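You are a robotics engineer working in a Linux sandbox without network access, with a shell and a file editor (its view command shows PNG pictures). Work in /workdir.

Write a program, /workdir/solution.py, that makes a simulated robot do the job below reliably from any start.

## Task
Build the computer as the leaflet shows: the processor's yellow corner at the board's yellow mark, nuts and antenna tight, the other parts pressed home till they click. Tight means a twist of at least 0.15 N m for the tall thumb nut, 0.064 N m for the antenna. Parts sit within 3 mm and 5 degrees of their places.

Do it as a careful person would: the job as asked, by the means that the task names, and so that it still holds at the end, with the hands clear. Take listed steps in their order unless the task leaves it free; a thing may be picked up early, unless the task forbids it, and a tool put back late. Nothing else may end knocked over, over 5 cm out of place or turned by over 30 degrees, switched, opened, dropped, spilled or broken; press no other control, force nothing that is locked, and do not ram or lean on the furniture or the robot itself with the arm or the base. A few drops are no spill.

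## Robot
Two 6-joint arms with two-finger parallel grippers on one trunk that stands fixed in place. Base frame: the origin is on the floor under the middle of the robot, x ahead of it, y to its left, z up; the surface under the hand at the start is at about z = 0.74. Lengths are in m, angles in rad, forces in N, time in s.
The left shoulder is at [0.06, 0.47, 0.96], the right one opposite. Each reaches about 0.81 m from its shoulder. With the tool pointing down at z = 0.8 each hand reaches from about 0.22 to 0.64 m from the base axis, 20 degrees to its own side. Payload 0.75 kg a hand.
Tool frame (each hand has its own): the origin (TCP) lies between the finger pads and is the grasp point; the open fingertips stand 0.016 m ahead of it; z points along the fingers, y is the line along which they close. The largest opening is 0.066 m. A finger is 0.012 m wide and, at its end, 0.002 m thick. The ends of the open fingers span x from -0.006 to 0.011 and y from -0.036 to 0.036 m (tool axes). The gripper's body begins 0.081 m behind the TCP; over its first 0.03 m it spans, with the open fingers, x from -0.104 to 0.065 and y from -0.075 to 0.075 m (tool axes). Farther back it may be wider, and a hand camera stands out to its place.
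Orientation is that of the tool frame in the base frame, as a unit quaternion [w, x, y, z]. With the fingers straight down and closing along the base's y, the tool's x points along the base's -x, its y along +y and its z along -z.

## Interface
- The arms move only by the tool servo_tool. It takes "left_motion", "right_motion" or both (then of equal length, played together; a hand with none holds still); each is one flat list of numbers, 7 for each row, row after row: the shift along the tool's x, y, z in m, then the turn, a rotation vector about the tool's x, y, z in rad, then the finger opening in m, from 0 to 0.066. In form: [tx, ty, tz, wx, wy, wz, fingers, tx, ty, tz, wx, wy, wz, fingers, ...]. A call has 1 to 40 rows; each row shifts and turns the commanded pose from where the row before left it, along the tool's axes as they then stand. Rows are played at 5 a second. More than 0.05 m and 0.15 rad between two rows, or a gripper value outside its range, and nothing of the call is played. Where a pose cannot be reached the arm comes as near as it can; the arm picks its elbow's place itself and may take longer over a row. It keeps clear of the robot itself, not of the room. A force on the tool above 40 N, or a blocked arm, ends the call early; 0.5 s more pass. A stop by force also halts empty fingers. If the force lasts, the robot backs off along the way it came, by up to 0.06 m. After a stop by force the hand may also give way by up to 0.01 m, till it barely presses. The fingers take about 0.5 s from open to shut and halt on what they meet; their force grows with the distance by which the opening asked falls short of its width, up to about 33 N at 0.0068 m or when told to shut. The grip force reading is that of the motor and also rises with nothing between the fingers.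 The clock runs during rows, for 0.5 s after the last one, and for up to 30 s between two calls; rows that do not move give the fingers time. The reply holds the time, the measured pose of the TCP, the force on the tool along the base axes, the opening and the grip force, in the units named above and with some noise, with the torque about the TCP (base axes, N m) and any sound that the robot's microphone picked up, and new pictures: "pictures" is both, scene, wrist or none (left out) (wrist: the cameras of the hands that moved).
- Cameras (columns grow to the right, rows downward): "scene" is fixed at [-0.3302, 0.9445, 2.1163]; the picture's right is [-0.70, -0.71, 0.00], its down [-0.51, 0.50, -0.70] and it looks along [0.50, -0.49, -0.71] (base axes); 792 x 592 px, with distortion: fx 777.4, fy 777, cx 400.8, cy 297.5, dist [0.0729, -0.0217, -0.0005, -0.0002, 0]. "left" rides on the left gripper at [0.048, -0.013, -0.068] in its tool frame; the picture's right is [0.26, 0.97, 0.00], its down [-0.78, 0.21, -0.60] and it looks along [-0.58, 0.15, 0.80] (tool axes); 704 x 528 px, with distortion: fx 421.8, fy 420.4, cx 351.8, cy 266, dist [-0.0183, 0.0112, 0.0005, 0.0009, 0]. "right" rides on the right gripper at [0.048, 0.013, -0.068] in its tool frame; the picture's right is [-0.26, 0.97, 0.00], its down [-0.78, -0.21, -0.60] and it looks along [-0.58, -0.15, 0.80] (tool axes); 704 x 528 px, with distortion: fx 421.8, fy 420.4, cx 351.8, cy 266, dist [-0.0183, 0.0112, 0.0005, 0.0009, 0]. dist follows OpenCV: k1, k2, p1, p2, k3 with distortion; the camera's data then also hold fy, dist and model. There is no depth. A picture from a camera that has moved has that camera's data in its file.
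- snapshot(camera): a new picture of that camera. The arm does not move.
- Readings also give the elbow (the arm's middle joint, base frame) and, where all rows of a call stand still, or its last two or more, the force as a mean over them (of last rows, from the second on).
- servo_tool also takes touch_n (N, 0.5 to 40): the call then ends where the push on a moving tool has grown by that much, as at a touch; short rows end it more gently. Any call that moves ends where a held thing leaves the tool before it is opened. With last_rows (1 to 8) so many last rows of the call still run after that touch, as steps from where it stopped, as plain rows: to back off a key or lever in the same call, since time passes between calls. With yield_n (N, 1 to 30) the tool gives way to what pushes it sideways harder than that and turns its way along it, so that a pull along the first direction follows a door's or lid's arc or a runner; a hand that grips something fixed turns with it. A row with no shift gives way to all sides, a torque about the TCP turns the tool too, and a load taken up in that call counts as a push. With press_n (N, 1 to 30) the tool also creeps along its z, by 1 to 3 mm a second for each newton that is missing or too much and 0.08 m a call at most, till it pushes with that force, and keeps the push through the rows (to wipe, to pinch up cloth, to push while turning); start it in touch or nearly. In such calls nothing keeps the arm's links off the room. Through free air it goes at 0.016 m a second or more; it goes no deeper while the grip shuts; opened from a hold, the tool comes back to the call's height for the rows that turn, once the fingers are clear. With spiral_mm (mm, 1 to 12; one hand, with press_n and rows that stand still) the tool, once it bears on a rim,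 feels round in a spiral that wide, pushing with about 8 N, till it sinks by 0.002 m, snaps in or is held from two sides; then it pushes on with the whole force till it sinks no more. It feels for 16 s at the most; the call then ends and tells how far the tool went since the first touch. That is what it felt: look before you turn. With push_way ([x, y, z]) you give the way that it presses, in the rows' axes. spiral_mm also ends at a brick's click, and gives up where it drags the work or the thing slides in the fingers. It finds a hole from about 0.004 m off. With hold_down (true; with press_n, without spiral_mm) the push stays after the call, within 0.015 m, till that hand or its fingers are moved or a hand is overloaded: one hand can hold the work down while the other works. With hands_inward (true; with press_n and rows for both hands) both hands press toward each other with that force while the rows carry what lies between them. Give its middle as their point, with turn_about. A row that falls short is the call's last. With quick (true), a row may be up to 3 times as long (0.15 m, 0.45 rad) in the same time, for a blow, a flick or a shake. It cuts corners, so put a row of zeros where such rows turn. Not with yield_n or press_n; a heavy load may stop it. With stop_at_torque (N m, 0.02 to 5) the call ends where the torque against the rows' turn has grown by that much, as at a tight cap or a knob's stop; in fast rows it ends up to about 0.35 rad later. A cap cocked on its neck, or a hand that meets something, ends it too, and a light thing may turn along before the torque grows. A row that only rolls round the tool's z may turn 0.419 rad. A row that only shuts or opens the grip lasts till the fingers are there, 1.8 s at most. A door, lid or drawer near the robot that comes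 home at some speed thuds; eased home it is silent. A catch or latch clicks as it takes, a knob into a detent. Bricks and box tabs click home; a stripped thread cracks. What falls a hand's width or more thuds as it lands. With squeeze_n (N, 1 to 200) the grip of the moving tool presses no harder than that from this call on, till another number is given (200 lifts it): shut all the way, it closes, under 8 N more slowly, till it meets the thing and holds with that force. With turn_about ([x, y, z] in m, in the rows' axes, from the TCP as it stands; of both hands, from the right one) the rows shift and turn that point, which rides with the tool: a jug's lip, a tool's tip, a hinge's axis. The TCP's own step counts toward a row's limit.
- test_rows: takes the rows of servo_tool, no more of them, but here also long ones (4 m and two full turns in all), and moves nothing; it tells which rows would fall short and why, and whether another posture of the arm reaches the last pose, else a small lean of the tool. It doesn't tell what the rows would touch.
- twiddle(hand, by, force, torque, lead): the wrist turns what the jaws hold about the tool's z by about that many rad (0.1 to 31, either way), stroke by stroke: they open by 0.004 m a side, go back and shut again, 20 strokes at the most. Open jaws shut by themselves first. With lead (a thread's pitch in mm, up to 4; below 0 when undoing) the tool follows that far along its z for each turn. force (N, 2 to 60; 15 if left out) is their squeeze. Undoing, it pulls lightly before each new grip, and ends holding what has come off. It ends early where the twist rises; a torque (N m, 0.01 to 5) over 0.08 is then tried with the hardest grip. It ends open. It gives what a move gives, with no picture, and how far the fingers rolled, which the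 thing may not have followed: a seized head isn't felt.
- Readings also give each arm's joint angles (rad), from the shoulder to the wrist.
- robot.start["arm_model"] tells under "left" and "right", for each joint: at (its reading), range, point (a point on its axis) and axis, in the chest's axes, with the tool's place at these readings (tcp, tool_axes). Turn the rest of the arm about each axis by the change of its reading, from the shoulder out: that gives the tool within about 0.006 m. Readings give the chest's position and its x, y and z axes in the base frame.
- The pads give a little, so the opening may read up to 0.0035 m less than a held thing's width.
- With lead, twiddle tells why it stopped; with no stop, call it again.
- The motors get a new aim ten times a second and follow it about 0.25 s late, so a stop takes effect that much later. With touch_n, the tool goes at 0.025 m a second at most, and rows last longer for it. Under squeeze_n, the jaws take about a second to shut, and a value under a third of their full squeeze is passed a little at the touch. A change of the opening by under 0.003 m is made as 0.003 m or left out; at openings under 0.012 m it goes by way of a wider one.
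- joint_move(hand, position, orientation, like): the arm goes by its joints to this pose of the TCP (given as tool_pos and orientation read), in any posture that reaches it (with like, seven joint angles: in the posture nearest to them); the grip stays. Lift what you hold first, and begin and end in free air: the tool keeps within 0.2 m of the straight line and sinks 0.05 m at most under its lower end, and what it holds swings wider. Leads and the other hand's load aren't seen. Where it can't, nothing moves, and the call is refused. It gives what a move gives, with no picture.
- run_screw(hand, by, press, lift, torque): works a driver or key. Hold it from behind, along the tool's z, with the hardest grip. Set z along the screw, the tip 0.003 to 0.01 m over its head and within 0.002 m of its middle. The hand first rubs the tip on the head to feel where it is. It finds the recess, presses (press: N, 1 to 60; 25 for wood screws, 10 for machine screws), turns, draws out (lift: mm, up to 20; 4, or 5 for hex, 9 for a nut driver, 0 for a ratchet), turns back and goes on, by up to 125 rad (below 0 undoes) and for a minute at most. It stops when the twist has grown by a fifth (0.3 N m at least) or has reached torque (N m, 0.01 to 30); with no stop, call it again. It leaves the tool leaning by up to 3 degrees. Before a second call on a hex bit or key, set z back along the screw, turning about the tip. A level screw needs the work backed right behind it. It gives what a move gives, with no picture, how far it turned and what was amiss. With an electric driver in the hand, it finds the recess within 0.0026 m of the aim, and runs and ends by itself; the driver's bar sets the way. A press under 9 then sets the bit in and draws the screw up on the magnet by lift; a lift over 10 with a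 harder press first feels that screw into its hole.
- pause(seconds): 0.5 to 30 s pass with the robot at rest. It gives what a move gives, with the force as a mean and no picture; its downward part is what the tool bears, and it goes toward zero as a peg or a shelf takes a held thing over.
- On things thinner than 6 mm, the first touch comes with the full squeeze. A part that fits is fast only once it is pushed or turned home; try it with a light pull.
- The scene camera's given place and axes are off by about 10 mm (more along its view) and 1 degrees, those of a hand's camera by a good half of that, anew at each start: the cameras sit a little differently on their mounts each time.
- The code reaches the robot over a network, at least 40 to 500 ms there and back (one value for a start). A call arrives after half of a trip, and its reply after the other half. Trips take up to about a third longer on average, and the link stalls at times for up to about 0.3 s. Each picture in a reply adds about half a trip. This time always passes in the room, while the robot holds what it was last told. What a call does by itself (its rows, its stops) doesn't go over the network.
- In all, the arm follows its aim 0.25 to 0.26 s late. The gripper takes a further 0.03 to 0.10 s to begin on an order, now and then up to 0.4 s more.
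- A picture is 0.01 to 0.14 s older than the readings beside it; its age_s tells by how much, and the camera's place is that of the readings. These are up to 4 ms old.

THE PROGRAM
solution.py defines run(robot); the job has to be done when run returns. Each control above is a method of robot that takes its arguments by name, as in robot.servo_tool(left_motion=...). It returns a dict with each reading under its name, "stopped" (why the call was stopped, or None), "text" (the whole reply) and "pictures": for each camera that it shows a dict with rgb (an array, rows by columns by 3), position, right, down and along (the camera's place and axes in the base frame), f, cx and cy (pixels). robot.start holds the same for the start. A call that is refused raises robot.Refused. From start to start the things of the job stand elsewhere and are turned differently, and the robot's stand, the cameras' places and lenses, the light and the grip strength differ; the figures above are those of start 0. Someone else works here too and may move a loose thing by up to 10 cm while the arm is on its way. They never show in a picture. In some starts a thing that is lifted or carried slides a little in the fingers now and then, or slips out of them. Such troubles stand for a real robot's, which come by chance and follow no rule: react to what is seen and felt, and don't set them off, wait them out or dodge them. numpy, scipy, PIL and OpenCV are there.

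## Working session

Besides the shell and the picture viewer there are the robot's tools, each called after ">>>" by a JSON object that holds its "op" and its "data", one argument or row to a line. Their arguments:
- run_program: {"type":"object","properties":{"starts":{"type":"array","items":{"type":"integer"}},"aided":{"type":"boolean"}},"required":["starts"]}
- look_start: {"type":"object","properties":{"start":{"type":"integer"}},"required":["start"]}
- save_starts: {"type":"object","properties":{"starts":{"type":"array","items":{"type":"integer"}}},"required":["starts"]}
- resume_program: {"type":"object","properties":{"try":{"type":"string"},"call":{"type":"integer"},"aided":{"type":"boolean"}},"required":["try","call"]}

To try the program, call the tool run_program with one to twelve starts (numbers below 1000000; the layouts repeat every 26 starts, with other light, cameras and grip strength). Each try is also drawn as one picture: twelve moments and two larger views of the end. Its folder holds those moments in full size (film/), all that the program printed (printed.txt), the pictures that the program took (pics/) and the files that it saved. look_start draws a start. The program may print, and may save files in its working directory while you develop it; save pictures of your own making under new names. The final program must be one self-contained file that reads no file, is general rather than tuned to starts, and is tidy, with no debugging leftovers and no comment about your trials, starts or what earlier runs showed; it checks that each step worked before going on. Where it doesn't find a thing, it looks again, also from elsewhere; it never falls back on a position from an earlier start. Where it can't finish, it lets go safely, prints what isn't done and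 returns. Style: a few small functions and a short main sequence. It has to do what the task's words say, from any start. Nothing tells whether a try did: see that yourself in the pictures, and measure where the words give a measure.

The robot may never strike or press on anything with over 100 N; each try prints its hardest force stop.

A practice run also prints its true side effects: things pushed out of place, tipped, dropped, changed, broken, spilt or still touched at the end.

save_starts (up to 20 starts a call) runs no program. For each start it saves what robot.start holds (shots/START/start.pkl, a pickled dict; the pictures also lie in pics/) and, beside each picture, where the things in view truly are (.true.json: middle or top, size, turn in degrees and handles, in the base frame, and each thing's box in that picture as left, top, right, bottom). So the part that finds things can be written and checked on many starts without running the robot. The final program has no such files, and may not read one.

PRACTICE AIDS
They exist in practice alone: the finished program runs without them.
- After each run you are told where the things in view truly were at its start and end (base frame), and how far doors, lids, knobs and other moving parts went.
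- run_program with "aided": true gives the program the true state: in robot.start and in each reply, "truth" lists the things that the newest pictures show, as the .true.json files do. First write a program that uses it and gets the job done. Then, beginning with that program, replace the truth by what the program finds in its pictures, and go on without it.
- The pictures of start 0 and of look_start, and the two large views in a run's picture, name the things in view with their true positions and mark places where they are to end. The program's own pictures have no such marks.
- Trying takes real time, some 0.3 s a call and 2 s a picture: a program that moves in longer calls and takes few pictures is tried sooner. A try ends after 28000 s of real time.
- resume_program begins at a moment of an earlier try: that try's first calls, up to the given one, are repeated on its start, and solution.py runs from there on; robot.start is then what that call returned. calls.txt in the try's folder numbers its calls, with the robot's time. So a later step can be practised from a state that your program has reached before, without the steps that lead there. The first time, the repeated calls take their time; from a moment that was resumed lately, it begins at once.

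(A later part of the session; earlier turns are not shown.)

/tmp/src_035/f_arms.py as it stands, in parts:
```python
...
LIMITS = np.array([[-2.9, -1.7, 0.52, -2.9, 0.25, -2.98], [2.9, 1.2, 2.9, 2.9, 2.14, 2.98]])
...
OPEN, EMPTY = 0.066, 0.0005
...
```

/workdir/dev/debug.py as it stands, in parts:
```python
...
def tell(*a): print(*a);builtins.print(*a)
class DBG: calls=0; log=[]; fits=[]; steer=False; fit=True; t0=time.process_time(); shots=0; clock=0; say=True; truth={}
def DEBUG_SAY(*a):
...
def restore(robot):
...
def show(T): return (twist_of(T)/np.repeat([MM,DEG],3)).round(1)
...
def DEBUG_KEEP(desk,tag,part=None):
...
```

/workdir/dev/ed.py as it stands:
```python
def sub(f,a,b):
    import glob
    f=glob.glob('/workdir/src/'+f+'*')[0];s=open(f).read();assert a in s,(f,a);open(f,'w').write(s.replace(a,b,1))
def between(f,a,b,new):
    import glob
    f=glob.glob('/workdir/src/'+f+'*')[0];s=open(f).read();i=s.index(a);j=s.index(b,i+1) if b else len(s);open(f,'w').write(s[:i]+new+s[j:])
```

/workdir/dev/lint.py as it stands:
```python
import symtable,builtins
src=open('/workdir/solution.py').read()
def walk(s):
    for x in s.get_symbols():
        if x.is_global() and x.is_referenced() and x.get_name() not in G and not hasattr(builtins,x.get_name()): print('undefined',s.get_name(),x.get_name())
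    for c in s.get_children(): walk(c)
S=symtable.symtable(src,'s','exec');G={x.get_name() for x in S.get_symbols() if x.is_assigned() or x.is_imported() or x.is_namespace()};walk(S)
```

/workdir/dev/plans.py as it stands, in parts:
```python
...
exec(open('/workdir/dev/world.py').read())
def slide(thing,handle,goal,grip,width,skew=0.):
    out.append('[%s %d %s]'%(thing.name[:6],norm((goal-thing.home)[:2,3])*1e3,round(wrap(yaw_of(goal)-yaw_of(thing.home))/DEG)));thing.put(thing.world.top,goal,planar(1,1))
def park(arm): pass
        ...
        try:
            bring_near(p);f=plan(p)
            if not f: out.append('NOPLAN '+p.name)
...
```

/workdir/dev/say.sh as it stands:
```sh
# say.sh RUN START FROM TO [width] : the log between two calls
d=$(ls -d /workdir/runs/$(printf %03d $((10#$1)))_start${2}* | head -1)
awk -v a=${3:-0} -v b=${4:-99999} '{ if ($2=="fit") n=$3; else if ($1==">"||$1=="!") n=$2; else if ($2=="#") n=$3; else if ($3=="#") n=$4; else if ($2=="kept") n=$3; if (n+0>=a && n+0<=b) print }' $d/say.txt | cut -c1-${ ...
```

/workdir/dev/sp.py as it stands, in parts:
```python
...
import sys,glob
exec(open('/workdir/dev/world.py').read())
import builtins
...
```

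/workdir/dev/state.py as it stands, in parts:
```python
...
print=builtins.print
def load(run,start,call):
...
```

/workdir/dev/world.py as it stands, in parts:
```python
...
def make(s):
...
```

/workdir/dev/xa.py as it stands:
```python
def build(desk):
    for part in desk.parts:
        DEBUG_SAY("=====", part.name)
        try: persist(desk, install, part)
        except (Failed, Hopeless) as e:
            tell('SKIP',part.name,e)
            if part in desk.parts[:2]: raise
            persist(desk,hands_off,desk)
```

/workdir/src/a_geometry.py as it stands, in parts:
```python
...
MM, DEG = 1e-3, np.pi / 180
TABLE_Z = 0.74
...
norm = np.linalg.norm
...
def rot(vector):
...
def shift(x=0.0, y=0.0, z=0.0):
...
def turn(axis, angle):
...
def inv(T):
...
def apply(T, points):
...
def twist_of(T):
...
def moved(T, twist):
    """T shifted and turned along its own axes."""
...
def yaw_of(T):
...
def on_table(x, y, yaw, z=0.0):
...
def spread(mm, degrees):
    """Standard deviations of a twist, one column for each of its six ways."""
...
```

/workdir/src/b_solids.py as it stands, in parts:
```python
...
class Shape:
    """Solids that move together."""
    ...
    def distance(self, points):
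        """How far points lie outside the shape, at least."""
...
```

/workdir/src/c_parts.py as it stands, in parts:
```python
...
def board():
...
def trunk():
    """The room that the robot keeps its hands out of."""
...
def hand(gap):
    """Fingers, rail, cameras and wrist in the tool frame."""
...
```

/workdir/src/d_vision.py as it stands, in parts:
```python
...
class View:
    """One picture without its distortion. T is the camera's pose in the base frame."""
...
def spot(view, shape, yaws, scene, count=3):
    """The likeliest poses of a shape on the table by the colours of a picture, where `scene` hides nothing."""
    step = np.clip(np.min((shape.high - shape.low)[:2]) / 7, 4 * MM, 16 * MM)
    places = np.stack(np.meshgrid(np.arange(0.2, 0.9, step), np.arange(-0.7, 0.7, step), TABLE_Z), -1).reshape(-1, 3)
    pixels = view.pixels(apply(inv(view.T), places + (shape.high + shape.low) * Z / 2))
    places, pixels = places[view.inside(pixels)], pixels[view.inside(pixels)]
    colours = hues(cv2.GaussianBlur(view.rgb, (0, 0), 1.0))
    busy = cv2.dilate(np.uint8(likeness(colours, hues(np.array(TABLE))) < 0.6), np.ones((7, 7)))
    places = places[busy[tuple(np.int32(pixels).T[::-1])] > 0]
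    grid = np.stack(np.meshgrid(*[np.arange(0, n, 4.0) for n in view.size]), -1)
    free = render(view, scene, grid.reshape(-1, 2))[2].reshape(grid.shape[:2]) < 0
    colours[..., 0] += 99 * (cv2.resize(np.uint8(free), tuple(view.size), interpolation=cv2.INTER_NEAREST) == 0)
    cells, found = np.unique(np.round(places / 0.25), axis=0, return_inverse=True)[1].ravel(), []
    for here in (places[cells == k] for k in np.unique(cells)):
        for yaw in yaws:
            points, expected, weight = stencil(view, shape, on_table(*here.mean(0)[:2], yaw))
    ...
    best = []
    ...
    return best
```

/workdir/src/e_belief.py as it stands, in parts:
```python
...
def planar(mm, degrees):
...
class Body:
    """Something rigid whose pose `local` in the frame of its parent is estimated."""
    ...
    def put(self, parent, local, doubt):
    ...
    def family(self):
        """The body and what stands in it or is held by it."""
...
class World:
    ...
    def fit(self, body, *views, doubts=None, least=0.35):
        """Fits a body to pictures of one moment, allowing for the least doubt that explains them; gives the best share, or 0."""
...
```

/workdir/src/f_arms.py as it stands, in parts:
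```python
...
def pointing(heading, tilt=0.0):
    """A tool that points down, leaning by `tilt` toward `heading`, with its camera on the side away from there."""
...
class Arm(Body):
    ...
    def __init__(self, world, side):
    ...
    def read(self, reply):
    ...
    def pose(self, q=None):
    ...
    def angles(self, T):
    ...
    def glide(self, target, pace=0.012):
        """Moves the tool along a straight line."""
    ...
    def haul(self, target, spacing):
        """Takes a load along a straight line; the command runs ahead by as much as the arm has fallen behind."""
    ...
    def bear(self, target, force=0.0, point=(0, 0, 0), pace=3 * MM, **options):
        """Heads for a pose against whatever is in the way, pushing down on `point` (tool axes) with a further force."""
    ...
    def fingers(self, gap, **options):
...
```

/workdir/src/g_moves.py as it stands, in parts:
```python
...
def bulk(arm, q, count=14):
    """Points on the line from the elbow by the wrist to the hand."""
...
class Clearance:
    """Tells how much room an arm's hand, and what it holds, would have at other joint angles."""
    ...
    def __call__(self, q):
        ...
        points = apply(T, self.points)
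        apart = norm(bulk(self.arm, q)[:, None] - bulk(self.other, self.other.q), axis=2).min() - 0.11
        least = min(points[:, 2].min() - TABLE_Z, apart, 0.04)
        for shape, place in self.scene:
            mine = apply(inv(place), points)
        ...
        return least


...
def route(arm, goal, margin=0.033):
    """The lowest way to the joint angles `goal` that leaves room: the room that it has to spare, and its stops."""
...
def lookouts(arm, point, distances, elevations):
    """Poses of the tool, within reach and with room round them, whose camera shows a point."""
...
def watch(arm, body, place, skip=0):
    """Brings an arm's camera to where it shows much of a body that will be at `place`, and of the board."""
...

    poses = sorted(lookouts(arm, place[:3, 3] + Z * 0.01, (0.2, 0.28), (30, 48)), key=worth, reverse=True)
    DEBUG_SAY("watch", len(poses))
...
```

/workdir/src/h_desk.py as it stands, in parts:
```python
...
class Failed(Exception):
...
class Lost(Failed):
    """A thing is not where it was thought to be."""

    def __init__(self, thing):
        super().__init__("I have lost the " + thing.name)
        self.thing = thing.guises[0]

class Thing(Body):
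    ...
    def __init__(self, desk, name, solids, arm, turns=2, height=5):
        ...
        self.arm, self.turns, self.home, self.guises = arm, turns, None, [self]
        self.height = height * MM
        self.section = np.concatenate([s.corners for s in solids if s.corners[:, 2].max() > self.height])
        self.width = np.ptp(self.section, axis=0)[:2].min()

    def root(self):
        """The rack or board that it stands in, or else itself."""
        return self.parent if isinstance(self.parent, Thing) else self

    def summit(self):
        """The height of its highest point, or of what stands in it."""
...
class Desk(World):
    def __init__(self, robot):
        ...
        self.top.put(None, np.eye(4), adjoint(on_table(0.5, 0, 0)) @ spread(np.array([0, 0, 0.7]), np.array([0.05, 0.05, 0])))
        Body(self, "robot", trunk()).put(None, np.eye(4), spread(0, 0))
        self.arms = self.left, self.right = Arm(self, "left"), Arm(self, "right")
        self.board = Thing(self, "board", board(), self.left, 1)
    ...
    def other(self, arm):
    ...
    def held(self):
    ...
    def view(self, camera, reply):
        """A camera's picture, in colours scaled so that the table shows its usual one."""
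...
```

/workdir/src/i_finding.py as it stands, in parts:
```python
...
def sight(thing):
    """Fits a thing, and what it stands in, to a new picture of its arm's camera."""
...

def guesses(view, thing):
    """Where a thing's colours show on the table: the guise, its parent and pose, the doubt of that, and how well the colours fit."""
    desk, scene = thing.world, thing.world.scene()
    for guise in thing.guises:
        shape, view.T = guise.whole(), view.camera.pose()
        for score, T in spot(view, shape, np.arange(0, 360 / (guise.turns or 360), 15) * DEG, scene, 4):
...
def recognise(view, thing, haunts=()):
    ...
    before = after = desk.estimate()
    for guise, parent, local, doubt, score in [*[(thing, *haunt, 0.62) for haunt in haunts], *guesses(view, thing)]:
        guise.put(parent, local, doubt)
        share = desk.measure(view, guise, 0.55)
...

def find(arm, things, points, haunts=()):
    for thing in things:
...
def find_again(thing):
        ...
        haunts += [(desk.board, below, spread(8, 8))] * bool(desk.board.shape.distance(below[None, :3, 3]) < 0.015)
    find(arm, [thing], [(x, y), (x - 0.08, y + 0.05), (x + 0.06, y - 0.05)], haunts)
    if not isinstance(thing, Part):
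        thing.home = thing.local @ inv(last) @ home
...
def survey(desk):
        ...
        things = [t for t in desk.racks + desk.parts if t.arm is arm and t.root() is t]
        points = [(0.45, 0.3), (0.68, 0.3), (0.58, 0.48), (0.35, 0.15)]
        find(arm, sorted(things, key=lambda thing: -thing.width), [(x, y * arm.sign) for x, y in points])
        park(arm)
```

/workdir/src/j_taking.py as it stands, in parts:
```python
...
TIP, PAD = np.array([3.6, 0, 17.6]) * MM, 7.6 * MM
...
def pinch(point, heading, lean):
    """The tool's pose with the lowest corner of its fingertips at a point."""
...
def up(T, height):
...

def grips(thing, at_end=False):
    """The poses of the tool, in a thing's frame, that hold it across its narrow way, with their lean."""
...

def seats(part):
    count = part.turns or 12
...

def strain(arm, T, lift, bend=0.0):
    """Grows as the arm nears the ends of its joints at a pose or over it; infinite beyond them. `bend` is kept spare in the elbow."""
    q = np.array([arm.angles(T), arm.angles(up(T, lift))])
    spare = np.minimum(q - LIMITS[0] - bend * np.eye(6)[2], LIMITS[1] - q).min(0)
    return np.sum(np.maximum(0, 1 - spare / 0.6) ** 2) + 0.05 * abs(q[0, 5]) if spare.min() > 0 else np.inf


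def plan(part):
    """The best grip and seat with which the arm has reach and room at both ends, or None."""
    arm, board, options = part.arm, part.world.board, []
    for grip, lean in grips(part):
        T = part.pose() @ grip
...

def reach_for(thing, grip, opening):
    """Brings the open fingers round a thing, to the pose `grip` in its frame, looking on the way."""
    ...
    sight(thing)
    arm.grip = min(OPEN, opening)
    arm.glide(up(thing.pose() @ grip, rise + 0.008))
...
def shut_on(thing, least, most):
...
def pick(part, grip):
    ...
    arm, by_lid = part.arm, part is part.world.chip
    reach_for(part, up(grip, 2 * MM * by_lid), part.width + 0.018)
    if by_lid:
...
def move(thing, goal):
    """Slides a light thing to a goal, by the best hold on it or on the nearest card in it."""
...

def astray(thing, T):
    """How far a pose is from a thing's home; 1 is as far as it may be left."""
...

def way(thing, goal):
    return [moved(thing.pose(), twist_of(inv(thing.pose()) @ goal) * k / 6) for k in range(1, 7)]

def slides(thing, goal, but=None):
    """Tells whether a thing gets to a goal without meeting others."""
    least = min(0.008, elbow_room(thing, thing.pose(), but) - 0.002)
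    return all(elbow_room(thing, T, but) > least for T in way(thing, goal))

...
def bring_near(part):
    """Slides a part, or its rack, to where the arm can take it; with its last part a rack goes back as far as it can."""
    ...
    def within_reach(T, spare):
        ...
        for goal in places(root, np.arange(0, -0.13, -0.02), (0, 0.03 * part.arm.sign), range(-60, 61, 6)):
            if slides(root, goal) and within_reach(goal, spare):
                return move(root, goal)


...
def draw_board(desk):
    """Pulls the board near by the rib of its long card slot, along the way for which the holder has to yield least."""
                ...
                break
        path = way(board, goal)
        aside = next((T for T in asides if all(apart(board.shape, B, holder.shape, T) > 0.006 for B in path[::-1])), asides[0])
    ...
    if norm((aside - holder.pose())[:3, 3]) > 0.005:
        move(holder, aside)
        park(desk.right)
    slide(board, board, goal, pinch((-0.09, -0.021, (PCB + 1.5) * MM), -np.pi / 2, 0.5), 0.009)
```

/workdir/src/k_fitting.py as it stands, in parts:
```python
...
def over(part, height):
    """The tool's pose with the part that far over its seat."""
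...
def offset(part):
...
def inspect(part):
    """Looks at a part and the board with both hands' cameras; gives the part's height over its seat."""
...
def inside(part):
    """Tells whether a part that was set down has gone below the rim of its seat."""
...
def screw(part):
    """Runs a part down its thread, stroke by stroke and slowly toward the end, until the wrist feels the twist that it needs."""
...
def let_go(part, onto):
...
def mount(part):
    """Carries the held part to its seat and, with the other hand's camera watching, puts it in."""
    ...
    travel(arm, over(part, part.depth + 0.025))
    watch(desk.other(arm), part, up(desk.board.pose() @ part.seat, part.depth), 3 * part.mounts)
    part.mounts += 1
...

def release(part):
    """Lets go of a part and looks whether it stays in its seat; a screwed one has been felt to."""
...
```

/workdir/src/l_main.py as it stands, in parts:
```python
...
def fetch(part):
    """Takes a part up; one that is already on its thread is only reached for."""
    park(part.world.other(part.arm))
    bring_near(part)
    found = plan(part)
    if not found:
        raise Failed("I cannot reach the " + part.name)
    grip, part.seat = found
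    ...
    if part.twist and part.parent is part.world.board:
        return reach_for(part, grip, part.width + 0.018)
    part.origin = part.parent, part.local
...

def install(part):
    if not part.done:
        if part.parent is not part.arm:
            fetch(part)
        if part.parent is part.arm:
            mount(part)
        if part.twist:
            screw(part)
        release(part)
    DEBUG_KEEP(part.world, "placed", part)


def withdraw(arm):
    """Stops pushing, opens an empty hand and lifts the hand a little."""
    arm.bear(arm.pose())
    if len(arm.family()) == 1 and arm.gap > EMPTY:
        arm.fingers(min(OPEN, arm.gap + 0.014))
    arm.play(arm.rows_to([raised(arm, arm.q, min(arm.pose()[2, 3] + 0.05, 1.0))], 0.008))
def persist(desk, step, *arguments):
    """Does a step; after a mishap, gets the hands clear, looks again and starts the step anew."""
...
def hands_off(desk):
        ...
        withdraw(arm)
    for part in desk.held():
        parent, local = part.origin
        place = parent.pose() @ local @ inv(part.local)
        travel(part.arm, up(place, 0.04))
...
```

```bash
cd /workdir && python3 - <<'E'
exec(open('/workdir/dev/ed.py').read())
sub('g','''        apart = norm(bulk(self.arm, q)[:, None] - bulk(self.other, self.other.q), axis=2).min() - 0.11
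        least = min(points[:, 2].min() - TABLE_Z, apart, 0.04)
''','''        own, other = bulk(self.arm, q), bulk(self.other, self.other.q)
        hands = np.r_[self.shape.distance(apply(inv(T), other)), self.other.shape.distance(apply(inv(self.other.pose()), own))]
        least = min(points[:, 2].min() - TABLE_Z, norm(own[:, None] - other, axis=2).min() - 0.11, hands.min() - 0.03, 0.04)
''')
sub('h','''        Body(self, "robot", trunk()).put(None, np.eye(4), spread(0, 0))
''','''        self.trunk = Body(self, "robot", trunk())
        self.trunk.put(None, np.eye(4), spread(0, 0))
''')
sub('h','''    def __init__(self, thing):
        super().__init__("I have lost the " + thing.name)
''','''    def __init__(self, thing, message="I have lost the "):
        super().__init__(message + thing.name)
''')
sub('h','''        self.height = height * MM
        self.section = np.concatenate([s.corners for s in solids if s.corners[:, 2].max() > self.height])
        self.width = np.ptp(self.section, axis=0)[:2].min()
''','''        self.height = height * MM
        self.width = np.ptp(self.section(self.height), axis=0)[:2].min()

    def section(self, height):
        """The corners of the pieces that rise above a height."""
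        return np.concatenate([s.corners for s in self.shape.solids if s.corners[:, 2].max() > height])
''')
between('j','def grips(','def seats(','''def grips(thing, height, at_end=False):
    """The poses of the tool, in a thing's frame, that hold it across its narrow way, with their lean and the width held."""
    for heading in np.arange(0, 360, 90 if thing.turns else 30) * DEG:
        along, across, _ = (thing.section(height) @ rot(Z * heading)).T
        across = across[along < along.min() + 0.02] if at_end else across
        if np.ptp(across) < thing.width + MM:
            point = rot(Z * heading) @ ((along.min() + 7 * MM) * at_end, (across.min() + across.max()) / 2, height)
            for lean in np.arange(-35, 66, 5) * DEG:
                on_axis = shift(z=height + PAD) @ pointing(heading, lean) @ shift(z=PAD - TIP[2])
                yield pinch(point, heading, lean) if thing.turns else on_axis, lean, np.ptp(across)


''')
between('j','def strain(','def plan(','''def strain(arm, T, lift, bend=0.0):
    """Grows as the arm nears the trunk or the ends of its joints, at a pose or over it. `bend` is kept spare in the elbow."""
    q = np.array([arm.angles(T), arm.angles(up(T, lift))])
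    spare = np.minimum(q - LIMITS[0] - bend * np.eye(6)[2], LIMITS[1] - q).min(0)
    if spare.min() <= 0:
        return np.inf
    room = arm.world.trunk.shape.distance(apply(T, arm.shape.corners)).min()
    return np.sum(np.maximum(0, 1 - spare / 0.6) ** 2) + 0.05 * abs(q[0, 5]) + 25 * max(0, 0.07 - room)


''')
sub('j','for grip, lean in grips(part):','for grip, lean, _ in grips(part, part.height):')
between('j','def slide(','def astray(','''def skewed(grip, angle):
    point = apply(grip, TIP)
    return shift(*point) @ turn(Z, angle) @ shift(*-point) @ grip


def opening(width, skew=0.0):
    return min(OPEN, width + 0.018 + 0.04 * abs(skew))


def way(start, goal):
    return [moved(start, twist_of(inv(start) @ goal) * k / 6) for k in range(1, 7)]


def slide(thing, goal, handle, grip, width, skew=0.0):
    """Draws a thing to a goal by a handle; fingers that come `skew` to the handle turn it as they shut."""
    arm = thing.arm
    reach_for(handle, skewed(grip, skew), opening(width, skew))
    shut_on(handle, EMPTY, width + 6 * MM)
    hold = inv(thing.pose()) @ handle.pose() @ grip
    arm.haul(goal @ hold, 0.02)
    arm.bear(arm.pose())
    there = arm.pose() @ inv(hold)
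    thing.put(thing.world.top, on_table(*there[:2, 3], yaw_of(there)), planar(4, 3))
    arm.fingers(width + 0.014)
    arm.glide(up(arm.pose(), thing.summit() - apply(arm.pose(), TIP)[2] + 0.02))
    sight(thing)
    DEBUG_SAY("slid", thing.name, show(inv(goal) @ thing.pose()), "from home", show(inv(thing.home) @ thing.pose()))
    if norm((goal - thing.pose())[:2, 3]) > 0.02:
        raise Failed("the " + thing.name + " has not come along")


def handhold(thing, goal):
    """The best hold for sliding a light thing to a goal, on it or on the nearest card in it: handle, grip, width and skew, or None."""
    arm, options = thing.arm, []
    handle = thing if thing.width < OPEN else thing.family()[-1]
    heights = [handle.height] * 2 + [handle.shape.high[2] - 6 * MM, 0.5 * MM] * isinstance(thing, Part)
    for rank, height in enumerate(heights):
        for grip, lean, width in grips(handle, height, rank > 0):
            there = goal @ inv(thing.pose()) @ handle.pose() @ grip
            cost = 0.3 * rank + lean ** 2 + strain(arm, there, 0.05)
            for skew in np.array([0, 10, -10, 16, -16, 25, -25]) * DEG if cost < np.inf else ():
                T = handle.pose() @ skewed(grip, skew)
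                options.append((cost + strain(arm, T, 0.05) + 6 * skew ** 2, T, there, grip, width, skew))
    for cost, T, there, grip, width, skew in sorted(options, key=lambda option: option[0]):
        if cost < np.inf and all(map(arm.reaches, way(T, there))):
            if Clearance(arm, gap=opening(width, skew))(arm.angles(T)) > min(1.5 * MM, apply(T, TIP)[2] - TABLE_Z - 2 * MM):
                DEBUG_SAY("move", thing.name, cost, show(grip @ turn(Y, np.pi)), skew / DEG, show(inv(thing.home) @ goal))
                return handle, grip, width, skew


''')
between('j','def way(thing, goal)','def slides(','')
sub('j','for T in way(thing, goal))','for T in way(thing.pose(), goal))')
sub('j','''            if slides(root, goal) and within_reach(goal, spare):
                return move(root, goal)
''','''            hold = slides(root, goal) and within_reach(goal, spare) and handhold(root, goal)
            if hold:
                return slide(root, goal, *hold)
''')
sub('j','path = way(board, goal)','path = way(board.pose(), goal)')
sub('j','''        move(holder, aside)
''','''        hold = handhold(holder, aside)
        if not hold:
            raise Lost(holder, "I cannot get hold of the ")
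        slide(holder, aside, *hold)
''')
sub('j','slide(board, board, goal, pinch','slide(board, goal, board, pinch')
sub('j','def reach_for(thing, grip, opening):','def reach_for(thing, grip, gap):')
sub('j','arm.grip = min(OPEN, opening)','arm.grip = gap')
sub('j','reach_for(part, up(grip, 2 * MM * by_lid), part.width + 0.018)','reach_for(part, up(grip, 2 * MM * by_lid), opening(part.width))')
sub('l','return reach_for(part, grip, part.width + 0.018)','return reach_for(part, grip, opening(part.width))')
sub('l','''    park(part.world.other(part.arm))
    bring_near''','''    bring_near''')
sub('l','raise Failed("I cannot reach the " + part.name)','raise Lost(part.root(), "I cannot reach the ")')
between('l','def install(','def withdraw(','''def install(part):
    if not part.done:
        park(part.world.other(part.arm))
        if part.parent is not part.arm:
            fetch(part)
        if part.parent is part.arm:
            mount(part)
        if part.twist:
            screw(part)
        part.done = True
        let_go(part, part.world.board)
    if not part.twist:
        check(part)
    DEBUG_KEEP(part.world, "placed", part)


''')
between('k','def release(',None,'''def check(part):
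    """Looks whether a part has stayed in its seat after the fingers let go."""
    part.done = False
    if inspect(part) > 2.6 * MM or norm(offset(part)[:2, 3]) > 3 * MM or offset(part)[2, 2] < np.cos(7 * DEG):
        raise Failed("the " + part.name + " does not sit right")
    part.done = True
''')
sub('l','''    for part in desk.held():
        parent, local''','''    for part in desk.held():
        park(desk.other(part.arm))
        parent, local''')
sub('i','''def guesses(view, thing):
    """Where a thing's colours show on the table: the guise, its parent and pose, the doubt of that, and how well the colours fit."""
    desk, scene = thing.world, thing.world.scene()
    for guise in thing.guises:
''','''def guesses(view, thing, guises):
    """Where a thing's colours show on the table: the guise, its parent and pose, the doubt of that, and how well the colours fit."""
    desk, scene = thing.world, thing.world.scene()
    for guise in guises:
''')
sub('i','''    for guise, parent, local, doubt, score in [*[(thing, *haunt, 0.62) for haunt in haunts], *guesses(view, thing)]:
''','''    options = [(thing, *haunt, 0.62) for haunt in haunts] + list(guesses(view, thing, thing.guises if haunts else [thing]))
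    for guise, parent, local, doubt, score in options:
''')
sub('d','''    places, pixels = places[view.inside(pixels)], pixels[view.inside(pixels)]
''','''    shown = view.inside(pixels) & (norm(places - view.T[:3, 3], axis=1) < 0.62)
    places, pixels = places[shown], pixels[shown]
''')
sub('i','''    find(arm, [thing], [(x, y), (x - 0.08, y + 0.05), (x + 0.06, y - 0.05)], haunts)
''','''    find(arm, [thing], [(x, y), (x - 0.08, y + 0.05), (x + 0.06, y - 0.05), *beat(arm)], haunts)
''')
sub('i','''def find(arm,''','''def beat(arm):
    """Places that between them take in an arm's side of the table."""
    return [(x, y * arm.sign) for x, y in ((0.45, 0.3), (0.68, 0.3), (0.58, 0.48), (0.35, 0.15))]


def find(arm,''')
sub('i','''        points = [(0.45, 0.3), (0.68, 0.3), (0.58, 0.48), (0.35, 0.15)]
        find(arm, sorted(things, key=lambda thing: -thing.width), [(x, y * arm.sign) for x, y in points])
''','''        find(arm, sorted(things, key=lambda thing: -thing.width), beat(arm))
''')
E
sed -i 's/def slide(thing,handle,goal,grip/def slide(thing,goal,handle,grip/' dev/plans.py
python3 dev/make.py && python3 dev/lint.py; cat > /tmp/t.py <<'E'
exec(open('/workdir/dev/state.py').read())
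import time
DBG.say=False
desk=load(43,78,129);c=desk.parts[1];arm=c.arm
def slide(thing,goal,handle,grip,width,skew=0.): out.append('%d/%d/%d/%d'%(apply(grip,TIP)[2]*1e3,np.arccos(-grip[2,2])/DEG,skew/DEG,norm((goal-thing.home)[:2,3])*1e3));thing.local=goal
z=c.local[2,3]-TABLE_Z
for x in (.78,.80,.82,.835,.85):
  out=[];t=time.time()
  for yaw in (-30,-15,-5,5,15,30):
    c.local=c.home=on_table(x,.41,yaw*DEG,z);n=len(out);bring_near(c)
    if len(out)==n: out.append('ok' if plan(c) else 'NO')
  print(x,out,round(time.time()-t),flush=True)
E
timeout 550 python3 /tmp/t.py
```

```text
0.78 ['ok', 'ok', 'ok', 'ok', 'ok', '17/40/-10/36'] 1
0.8 ['17/45/10/40', '17/40/0/40', 'ok', '17/40/0/40', '17/45/0/40', '25/45/-16/40'] 4
0.82 ['26/59/10/59', '18/65/25/59', '26/65/-16/59', '18/65/-25/59', '25/50/-10/79', '26/54/-25/79'] 16
0.835 ['NO', 'NO', 'NO', 'NO', 'NO', 'NO'] 265
0.85 ['NO', 'NO', 'NO', 'NO', 'NO', 'NO'] 223
```

```bash
cd /workdir && python3 - <<'E'
exec(open('/workdir/dev/ed.py').read())
sub('g','''        least = min(points[:, 2].min() - TABLE_Z, norm(own[:, None] - other, axis=2).min() - 0.11, hands.min() - 0.03, 0.04)
''','''        over_table = apply(inv(self.arm.world.top.pose()), points)[:, 2].min() - TABLE_Z
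        least = min(over_table, norm(own[:, None] - other, axis=2).min() - 0.11, hands.min() - 0.03, 0.04)
''')
sub('j','6 * skew ** 2, T, there, grip, width, skew))','6 * skew ** 2, T, there, height, grip, width, skew))')
sub('j','for cost, T, there, grip, width, skew in','for cost, T, there, height, grip, width, skew in')
sub('j','min(1.5 * MM, apply(T, TIP)[2] - TABLE_Z - 2 * MM)','min(1.5 * MM, height - MM)')
E
sed -i 's/for x in (.78,.80,.82,.835,.85)/for x in (.82,.835,.845)/' /tmp/t.py; timeout 550 python3 /tmp/t.py
```

```text
0.82 ['4/54/10/59', '3/40/0/59', '4/59/-16/59', '3/40/0/59', '3/40/-10/59', '4/54/-16/67'] 13
0.835 ['4/59/10/79', '4/45/10/85', '4/59/-16/79', '4/54/10/79', '4/50/-10/85', 'NO'] 68
0.845 ['NO', 'NO', 'NO', 'NO', 'NO', 'NO'] 244
```

```bash
cd /workdir && cat > dev/xc.py <<'E'
def run(robot):
    desk=restore(robot)
    part=[p for p in desk.parts if not p.done][0]
    try: persist(desk,install,part)
    except (Failed,Hopeless) as e: tell('stop',e)
    persist(desk,hands_off,desk)
E
python3 dev/make.py dev/xc.py runs/043_start78/k129.pkl runs/043_start82/k149.pkl runs/043_start94/k655.pkl && python3 dev/lint.py; python3 dev/plans.py 0 4 8 12 16 20 24
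```

```text
0 [board 180 0] 30 40 15 0 15 15 0 20 0 25 15 0 10 0 [card r 40 -24] 40 25 | astray [0.0, 0.0, 0.0, 0.0, 1.0]
4 [board 130 0] 40 25 15 5 15 10 0 20 0 20 15 5 0 0 [card r 20 -6] 35 25 | astray [0.0, 0.0, 0.0, 0.0, 0.4]
8 [holder 16 0] [board 140 0] 40 25 5 5 15 10 10 10 10 30 20 10 5 0 [card r 50 -36] 45 [card r 36 -18] 35 | astray [0.0, 0.0, 0.0, 0.4, 0.8]
12 [board 130 0] 15 [cooler 40 -18] 35 15 5 25 15 5 20 5 20 15 5 5 0 [card r 20 -12] 40 25 | astray [0.0, 0.0, 0.0, 0.0, 0.5]
16 [board 140 0] 50 25 0 5 25 5 0 5 0 35 25 5 10 0 [card r 20 -18] 45 35 | astray [0.0, 0.0, 0.0, 0.0, 0.7]
20 [holder 44 -12] [board 120 0] 20 45 15 10 40 15 0 20 0 20 15 5 5 0 [card r 20 -18] 40 30 | astray [0.0, 0.0, 0.0, 1.0, 0.7]
24 [holder 21 0] [board 130 0] 20 [cooler 40 -18] 35 10 5 30 5 0 10 0 30 25 15 15 5 [card r 20 -12] 45 35 | astray [0.0, 0.0, 0.0, 0.5, 0.5]
```

>>> {"op": "resume_program", "data": {
  "try": "043_start78",
  "call": 129,
  "aided": true
}}

```text
start 78: the program ran to its end; ended at 379 s after 74 calls; force stops 0; side effects: none; picture: runs/044_start78/film.png
truly, at the start (base frame, m): processor middle [0.683, 0.276, 0.759], turned -75.0 degrees; cooler middle [0.758, 0.378, 0.754], turned -78.0 degrees; tall thumb nut middle [0.635, 0.505, 0.76], turned -124.0 degrees; tall thumb nut middle [0.45, 0.477, 0.76], turned -79.0 degrees; cooler fan middle [0.634, 0.353, 0.748], turned -94.0 degrees; red memory stick middle [0.468, 0.359, 0.763], turned -99.0 degrees; white memory stick middle [0.474, 0.396, 0.763], turned -99.0 degrees; white memory stick middle [0.462, 0.321, 0.763], turned -99.0 degrees; red memory stick middle [0.456, 0.284, 0.763], turned -99.0 degrees; graphics card middle [0.71, -0.279, 0.782],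 turned -95.0 degrees; sound card middle [0.661, -0.275, 0.773], turned -95.0 degrees; teal drive middle [0.565, -0.153, 0.794], turned -90.0 degrees; teal drive middle [0.565, -0.201, 0.794], turned -90.0 degrees; purple heat sink middle [0.535, -0.275, 0.748], turned -128.0 degrees; yellow flash stick middle [0.331, -0.16, 0.77], turned -69.0 degrees; antenna middle [0.352, -0.217, 0.801], turned -69.0 degrees
truly, at the end (base frame, m): cooler middle [0.454, 0.093, 0.783], turned -89.0 degrees; tall thumb nut middle [0.635, 0.505, 0.76], turned -124.0 degrees; tall thumb nut middle [0.45, 0.477, 0.76], turned -79.0 degrees; cooler fan middle [0.634, 0.353, 0.748], turned -94.0 degrees; red memory stick middle [0.468, 0.359, 0.763], turned -99.0 degrees; white memory stick middle [0.474, 0.396, 0.763], turned -99.0 degrees; white memory stick middle [0.462, 0.321, 0.763], turned -99.0 degrees; red memory stick middle [0.456, 0.284, 0.763], turned -99.0 degrees; graphics card middle [0.71, -0.279, 0.782], turned -95.0 degrees; sound card middle [0.661, -0.275, 0.773], turned -95.0 degrees; teal drive middle [0.565, -0.153, 0.794], turned -90.0 degrees; teal drive middle [0.565, -0.201, 0.794], turned -90.0 degrees; purple heat sink middle [0.535, -0.275, 0.748], turned -128.0 degrees; yellow flash stick middle [0.331, -0.16, 0.77], turned -69.0 degrees; antenna middle [0.352, -0.217, 0.801], turned -69.0 degrees; memory holder middle [0.465, 0.34, 0.75], turned -99.0 degrees
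calls 203 pictures 19 clock 378.5 cpu 9
```

```bash
cd /workdir && bash dev/say.sh 044 78 0 999 150 | grep -v " fit " | head -50
```

```text
   . move cooler 4.5512 [-57.6   0.   19.5   0.  -40.    0. ] -10.0 [-58.5  13.1  -0.1   0.   -0.   -6. ]
   . left travel [0.767 0.402 0.812] spare 0.007 1
   . at grip [-0.3  0.3  0.7  0.   0.1  0. ]
shut # 141 p [768.1 402.9 757.5] lag [-2.  5. -3. -1.  4.  0.] F [-6.3  0.7  5.2] gap 21.6
haul # 142 p [754.9 404.3 757.7] lag [ -2. -34.  15.   0.  -1.   0.] F [25.3 -4.  -4.2] gap 21.6
haul # 143 p [736.5 405.8 757.8] lag [ -4. -29.   7.  -1.   2.   1.] F [22.  -3.2 -5.4] gap 21.6
haul # 144 p [721.7 405.1 757.7] lag [ -3. -28.   2. -15.   7.  17.] F [19.1 -2.5 -5.4] gap 21.6
haul # 145 p [706.6 406.  757.7] lag [ -3. -29.   4.  -9.   3.  12.] F [17.4 -2.1 -5.5] gap 21.6
   . slid cooler [ 0.4  0.3  0.  -0.   0.   0.4] from home [-58.1  13.4  -0.   -0.    0.   -5.6]
   . plan [ -8.6   0.   33.    0.  -40.    0. ] 0.0 [-0.12  1.12  0.84  0.25  0.51 -0.45] [-0.95  0.67  1.65  0.96  0.64 -1.74]
   . left travel [0.756 0.412 0.812] spare 0.0081 2
   . at grip [-0.9 -0.3 -0.3 -0.1  0.3 -0.1]
shut # 164 p [756.1 411.8 772.3] lag [ 0.  5. -1. -0.  2. -2.] F [-11.3   2.6   3. ] gap 55.5
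haul # 165 p [753.8 412.5 773. ] lag [  0. -47.  12.  -1.  -8.   7.] F [-0.4  0.1 -7.1] gap 55.5
haul # 166 p [754.8 411.9 779.8] lag [  0. -51.   7.   0.  -4.   9.] F [ 26.9  -4.  -10.2] gap 55.5
haul # 167 p [757.  412.4 798.1] lag [ -1. -48.   2.  -6.   2.   8.] F [19.6 -2.7 -9. ] gap 55.5
haul # 168 p [757.2 412.2 809.2] lag [ -2. -47.  -2. -13.  13.  15.] F [ 23.8  -3.6 -10.1] gap 55.5
== kept 168 picked cooler t 307.5
   . left travel [0.448 0.099 0.841] spare 0.007 2
   . watch 3
   . right travel [ 0.494 -0.028  0.951] spare 0.007 1
   . right travel [ 0.494 -0.028  0.951] spare 0.007 1
  > 172 [ 3.1  1.7 37.5  0.8 -0.7  0.1] [ 0.9  2.7 31.2  0.9  1.7 -0. ] 0.72 F [-1.   0.5  2.1] true z 59 [ 1.9  6.2 -0.5] 1
  > 174 [ 1.6  1.2 18.3 -0.1 -0.   0.5] [ 1.5  1.3 18.1  0.1 -0.1  0.5] 0.75 F [ 1.2 -2.   3.1] true z 47 [ 2.2  5.9 -0.5] 0
  > 179 [ 0.2 -0.4 16.8  0.1 -0.   0.1] [ 0.4 -0.6 16.7  0.1 -0.1  0.1] 0.78 F [-3.8  5.4  1.2] true z 45 [ 1.9  6.2 -1. ] 0
  > 185 [-1.1  0.4  8.2 -0.5  0.4  0.6] [-1.1  0.5  8.2 -0.5  0.5  0.6] 0.77 F [ 1.9 -2.   3.9] true z 37 [ 1.3  6.1 -0.4] 1
  > 187 [-1.3  0.3  1.4 -0.3  0.5  0.4] [-1.2  0.5  1.3 -0.4  0.5  0.4] 0.73 F [0.3 1.4 4.3] true z 30 [ 1.4  6.2 -0.3] 0
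press 5 # 188 p [447.2  99.1 806.8] lag [-1. 19.  2. -4. -4. -0.] F [-3.8  9.2  7.6] gap 55.5
  > 189 [-1.2  0.5  0.1 -0.3  0.3  0.6] [-1.1  0.4 -0.  -0.2  0.4  0.6] 0.71 F [-4.2  8.5  6.9] true z 29 [ 1.5  6.  -0.7] 0
  > 193 [-1.2  0.4 -0.1 -0.1  0.5  0.5] [-1.3  0.6 -0.1  0.4  0.1  0.5] 0.88 F [ 0.   1.4 -7.5] true z 29 [ 1.   5.6 -0.7] 0
== kept 193 placed cooler t 355.3
   . left travel [0.3  0.46 1.02] spare 0.007 1
   . right travel [ 0.3  -0.46  1.02] spare 0.007 1
calls 203 pictures 19 clock 378.5 cpu 9
```

>>> {"op": "resume_program", "data": {
  "try": "043_start82",
  "call": 149,
  "aided": true
}}

```text
start 82: the program ran to its end; ended at 397 s after 35 calls; force stops 0; side effects: none; picture: runs/045_start82/film.png
truly, at the start (base frame, m): processor middle [0.715, 0.222, 0.759], turned -124.0 degrees; cooler middle [0.694, 0.385, 0.754], turned -97.0 degrees; tall thumb nut middle [0.432, 0.464, 0.76], turned -111.0 degrees; tall thumb nut middle [0.568, 0.468, 0.76], turned -108.0 degrees; cooler fan middle [0.633, 0.469, 0.748], turned -89.0 degrees; red memory stick middle [0.508, 0.35, 0.763], turned -82.0 degrees; white memory stick middle [0.502, 0.387, 0.763], turned -82.0 degrees; white memory stick middle [0.513, 0.312, 0.763], turned -82.0 degrees; red memory stick middle [0.518, 0.275, 0.763], turned -82.0 degrees; graphics card middle [0.653, -0.251, 0.782], turned -100.0 degrees; sound card middle [0.605, -0.242, 0.773], turned -100.0 degrees; teal drive middle [0.505, -0.166, 0.794], turned -90.0 degrees; teal drive middle [0.505, -0.214, 0.794], turned -90.0 degrees; purple heat sink middle [0.442, -0.315, 0.748], turned -102.0 degrees; yellow flash stick middle [0.347, -0.132, 0.77], turned -90.0 degrees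; antenna middle [0.347, -0.192, 0.801], turned -90.0 degrees
truly, at the end (base frame, m): cooler middle [0.443, 0.093, 0.783], turned -90.0 degrees; tall thumb nut middle [0.432, 0.464, 0.76], turned -111.0 degrees; tall thumb nut middle [0.568, 0.468, 0.76], turned -108.0 degrees; cooler fan middle [0.633, 0.469, 0.748], turned -89.0 degrees; red memory stick middle [0.508, 0.35, 0.763], turned -82.0 degrees; white memory stick middle [0.502, 0.387, 0.763], turned -82.0 degrees; white memory stick middle [0.513, 0.312, 0.763], turned -82.0 degrees; red memory stick middle [0.518, 0.275, 0.763], turned -82.0 degrees; graphics card middle [0.653, -0.251, 0.782], turned -100.0 degrees; sound card middle [0.605, -0.242, 0.773], turned -100.0 degrees; teal drive middle [0.505, -0.166, 0.794], turned -90.0 degrees; teal drive middle [0.505, -0.214, 0.794], turned -90.0 degrees; purple heat sink middle [0.442, -0.315, 0.748], turned -102.0 degrees; yellow flash stick middle [0.347, -0.132, 0.77], turned -90.0 degrees; antenna middle [0.347, -0.192, 0.801], turned -90.0 degrees; memory holder middle [0.51, 0.331, 0.75], turned -82.0 degrees
calls 184 pictures 14 clock 396.7 cpu 8
```

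```bash
cd /workdir && nproc && cat > dev/watches.py <<'E'
"offline check of plans, routes and watch poses"
import sys
exec(open('/workdir/dev/world.py').read())
def slide(thing,goal,handle,grip,width,skew=0.): thing.put(thing.world.top,goal,planar(1,1))
def park(arm): arm.q=arm.angles(shift(0.3,0.46*arm.sign,1.02)@pointing(0))
def travel(arm,T): arm.q=arm.angles(T);went.append(T)
import builtins
for s in map(int,sys.argv[1:]):
    desk=make(s);out=[]
    for a in desk.arms: desk.lenses[a.camera]=View(desk.robot.start['pictures'][a.name],np.eye(4))
    draw_board(desk)
    for p in desk.parts:
        arm=p.arm;other=desk.other(arm);park(other)
        bring_near(p);grip,p.seat=plan(p)
        arm.q=arm.angles(up(p.pose()@grip,.036));arm.gap=p.width;arm.shape=Shape(hand(p.width));p.put(arm,inv(grip),spread(1,1))
        sp=route(arm,arm.angles(over(p,p.depth+.025)))[0];arm.q=arm.angles(over(p,p.depth+.025))
        place=up(desk.board.pose()@p.seat,p.depth);n=len(list(lookouts(other,place[:3,3]+Z*.01,(0.2,0.28),(30,48))))
        went=[];watch(other,p,place)
        d=desk.trunk.shape.distance(apply(over(p,0),arm.shape.corners)).min()
        out.append('%s%d%s%s%s'%(p.name[:2],n,'' if went else '!','(%d)'%(sp*1e3) if sp<0 else '','[t%d]'%(d*1e3) if d<.06 else ''))
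        p.put(desk.board,p.seat,spread(1,1));arm.gap=OPEN;arm.shape=Shape(hand(OPEN))
    builtins.print(s,*out,flush=True)
E
export OMP_NUM_THREADS=1 OPENBLAS_NUM_THREADS=1; seq 0 25 | timeout 560 xargs -P 4 -n 2 python3 dev/watches.py | sort -n
```

```text
2
0 pr1 co2 th7 th7 fa4 wh2 wh6 re3 re6 dr6 dr6 fl7 he8 an4 gr14 so8
1 pr3 co5 th7 th7 fa4 wh5 wh7 re4 re6 dr8 dr8 fl6 he6 an5 gr13 so10[t53]
2 pr2 co2 th6 th8 fa20 wh1 wh7 re2 re7 dr6 dr5 fl8 he8 an4 gr17 so14
3 pr2 co22 th8 th7 fa4 wh3 wh5 re2 re6 dr7 dr7 fl2 he4 an4 gr10 so6
4 pr2 co2 th7 th7 fa3 wh6 wh5 re1 re7 dr7 dr6 fl7 he6 an4 gr13 so8
5 pr5 co5 th9 th7 fa5 wh6 wh7 re5 re6 dr6 dr6 fl1 he5 an4 gr10 so5[t54]
6 pr5 co9 th10 th7 fa9 wh6 wh7 re6 re7 dr7 dr7 fl1 he4 an4 gr11 so6[t54]
7 pr3 co2 th8 th8 fa23 wh7 wh6 re5 re6 dr6 dr6 fl5 he7 an4 gr14 so8
8 pr3 co3 th6 th8 fa3 wh1 wh8 re1 re8 dr8 dr7 fl6 he5 an5 gr13 so10[t53]
9 pr2 co4 th7 th7 fa3 wh5 wh6 re3 re7 dr6 dr6 fl8 he6 an3 gr14 so11
10 pr2 co6 th6 th5 fa4 wh5 wh6 re4 re6 dr7 dr7 fl5 he3 an3 gr11 so7[t53]
11 pr3 co6 th9 th7 fa4 wh5 wh6 re5 re6 dr6 dr6 fl1 he4 an4 gr10 so6[t55]
12 pr3 co3 th8 th8 fa15 wh2 wh6 re1 re7 dr7 dr6 fl7 he7 an4 gr14 so8
13 pr1 co1(-5) th7 th10 fa2 wh5 wh6 re3 re7 dr7 dr7 fl3 he5 an4 gr13 so9
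14 pr3 co3 th7 th8 fa5 wh3 wh5 re4 re7 dr8 dr6 fl4 he7 an5 gr11 so8
15 pr4 co5 th10 th8 fa7 wh8 wh7 re6 re7 dr6 dr6 fl1 he4 an4 gr13[t57] so10[t54]
16 pr4 co3 th6 th7 fa11 wh4 wh6 re3 re6 dr5 dr6 fl6 he6 an4 gr13 so10[t53]
17 pr5 co5 th7 th8 fa3 wh0! wh1 re0! re7 dr6 dr5 fl8 he9 an4 gr16 so13
18 pr2 co1 th7 th8 fa19 wh1 wh5 re1 re7 dr7 dr6 fl7 he7 an4 gr14 so11
19 pr5 co4 th6 th6 fa4 wh0! wh7 re0! re5 dr8 dr7 fl8 he8 an5 gr14 so11
20 pr2 co4 th7 th8 fa22 wh2 wh5 re0! re8 dr6 dr6 fl8 he7 an4 gr16 so12
21 pr3 co3 th7 th8 fa4 wh3 wh6 re2 re7 dr6 dr6 fl6 he5 an4 gr14 so8
22 pr3 co4 th6 th7 fa21 wh1 wh6 re0! re6 dr6 dr7 fl6 he5 an4 gr15 so10[t53]
23 pr1 co5 th6 th10 fa22 wh3 wh6 re4 re7 dr7 dr6 fl5 he7 an3 gr13 so11[t59]
24 pr2 co4 th6 th5 fa14 wh3 wh7 re3 re5 dr7 dr6 fl7 he7 an5 gr14 so10[t59]
25 pr3 co2 th6 th6 fa12 wh5 wh6 re3 re6 dr8 dr7 fl6 he5 an5 gr14 so10[t53]
```

```bash
cd /workdir && sed -i 's/(0.2, 0.28), (30, 48))/(0.2, 0.26, 0.32), (30, 39, 48))/' src/g_moves.py && sed -i 's/(0.2,0.28),(30,48)/(0.2,0.26,0.32),(30,39,48)/' dev/watches.py && export OMP_NUM_THREADS=1 OPENBLAS_NUM_THREADS=1; time (echo 17 19 20 22 13 5 0 18 | timeout 560 xargs -P 2 -n 4 python3 dev/watches.py | sort -n)
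```

```text
0 pr18 co14 th24 th23 fa23 wh17 wh24 re15 re26 dr20 dr23 fl18 he29 an17 gr44 so28
5 pr28 co27 th33 th23 fa28 wh23 wh30 re20 re28 dr32 dr32 fl10 he23 an21 gr34 so20[t54]
13 pr19 co19(-5) th23 th33 fa19 wh23 wh27 re23 re27 dr25 dr26 fl17 he27 an18 gr40 so29
17 pr22 co17 th23 th27 fa22 wh13 wh16 re12 re26 dr23 dr22 fl33 he28 an17 gr44 so30
18 pr18 co19 th24 th29 fa50 wh16 wh23 re18 re25 dr23 dr23 fl20 he31 an17 gr41 so29
19 pr23 co19 th22 th25 fa24 wh13 wh27 re13 re20 dr22 dr24 fl24 he25 an17 gr37 so30
20 pr18 co17 th23 th30 fa59 wh15 wh23 re13 re25 dr25 dr24 fl25 he29 an17 gr46 so30
22 pr21 co19 th25 th23 fa55 wh14 wh25 re13 re20 dr21 dr24 fl23 he24 an16 gr40 so27[t53]
real	1m8.121s
user	2m13.484s
sys	0m0.127s
```

```bash
cd /workdir && sed -i 's/3 \* part.mounts/5 * part.mounts/' src/k_fitting.py && ls runs | sed 's/.*start//' | sort -n | uniq | tr '\n' ' '; python3 dev/make.py dev/xa.py && python3 dev/lint.py; ls runs | awk -F_ '$1>=34' | sed 's/.*start//' | awk '{print $1%26}' | sort -n | uniq -c | awk '{printf "%s:%s ",$2,$1}'
```

```text
0 1 3 6 7 26 27 28 29 30 31 32 33 34 35 36 38 39 40 41 42 46 49 50 67 75 78 80 82 84 86 88 89 91 92 94 96 99 0:2 1:1 2:1 3:1 4:2 5:1 6:1 7:2 8:2 9:1 10:2 11:1 12:1 13:3 14:2 15:2 16:1 18:1 20:2 21:1 23:6 24:1 
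```

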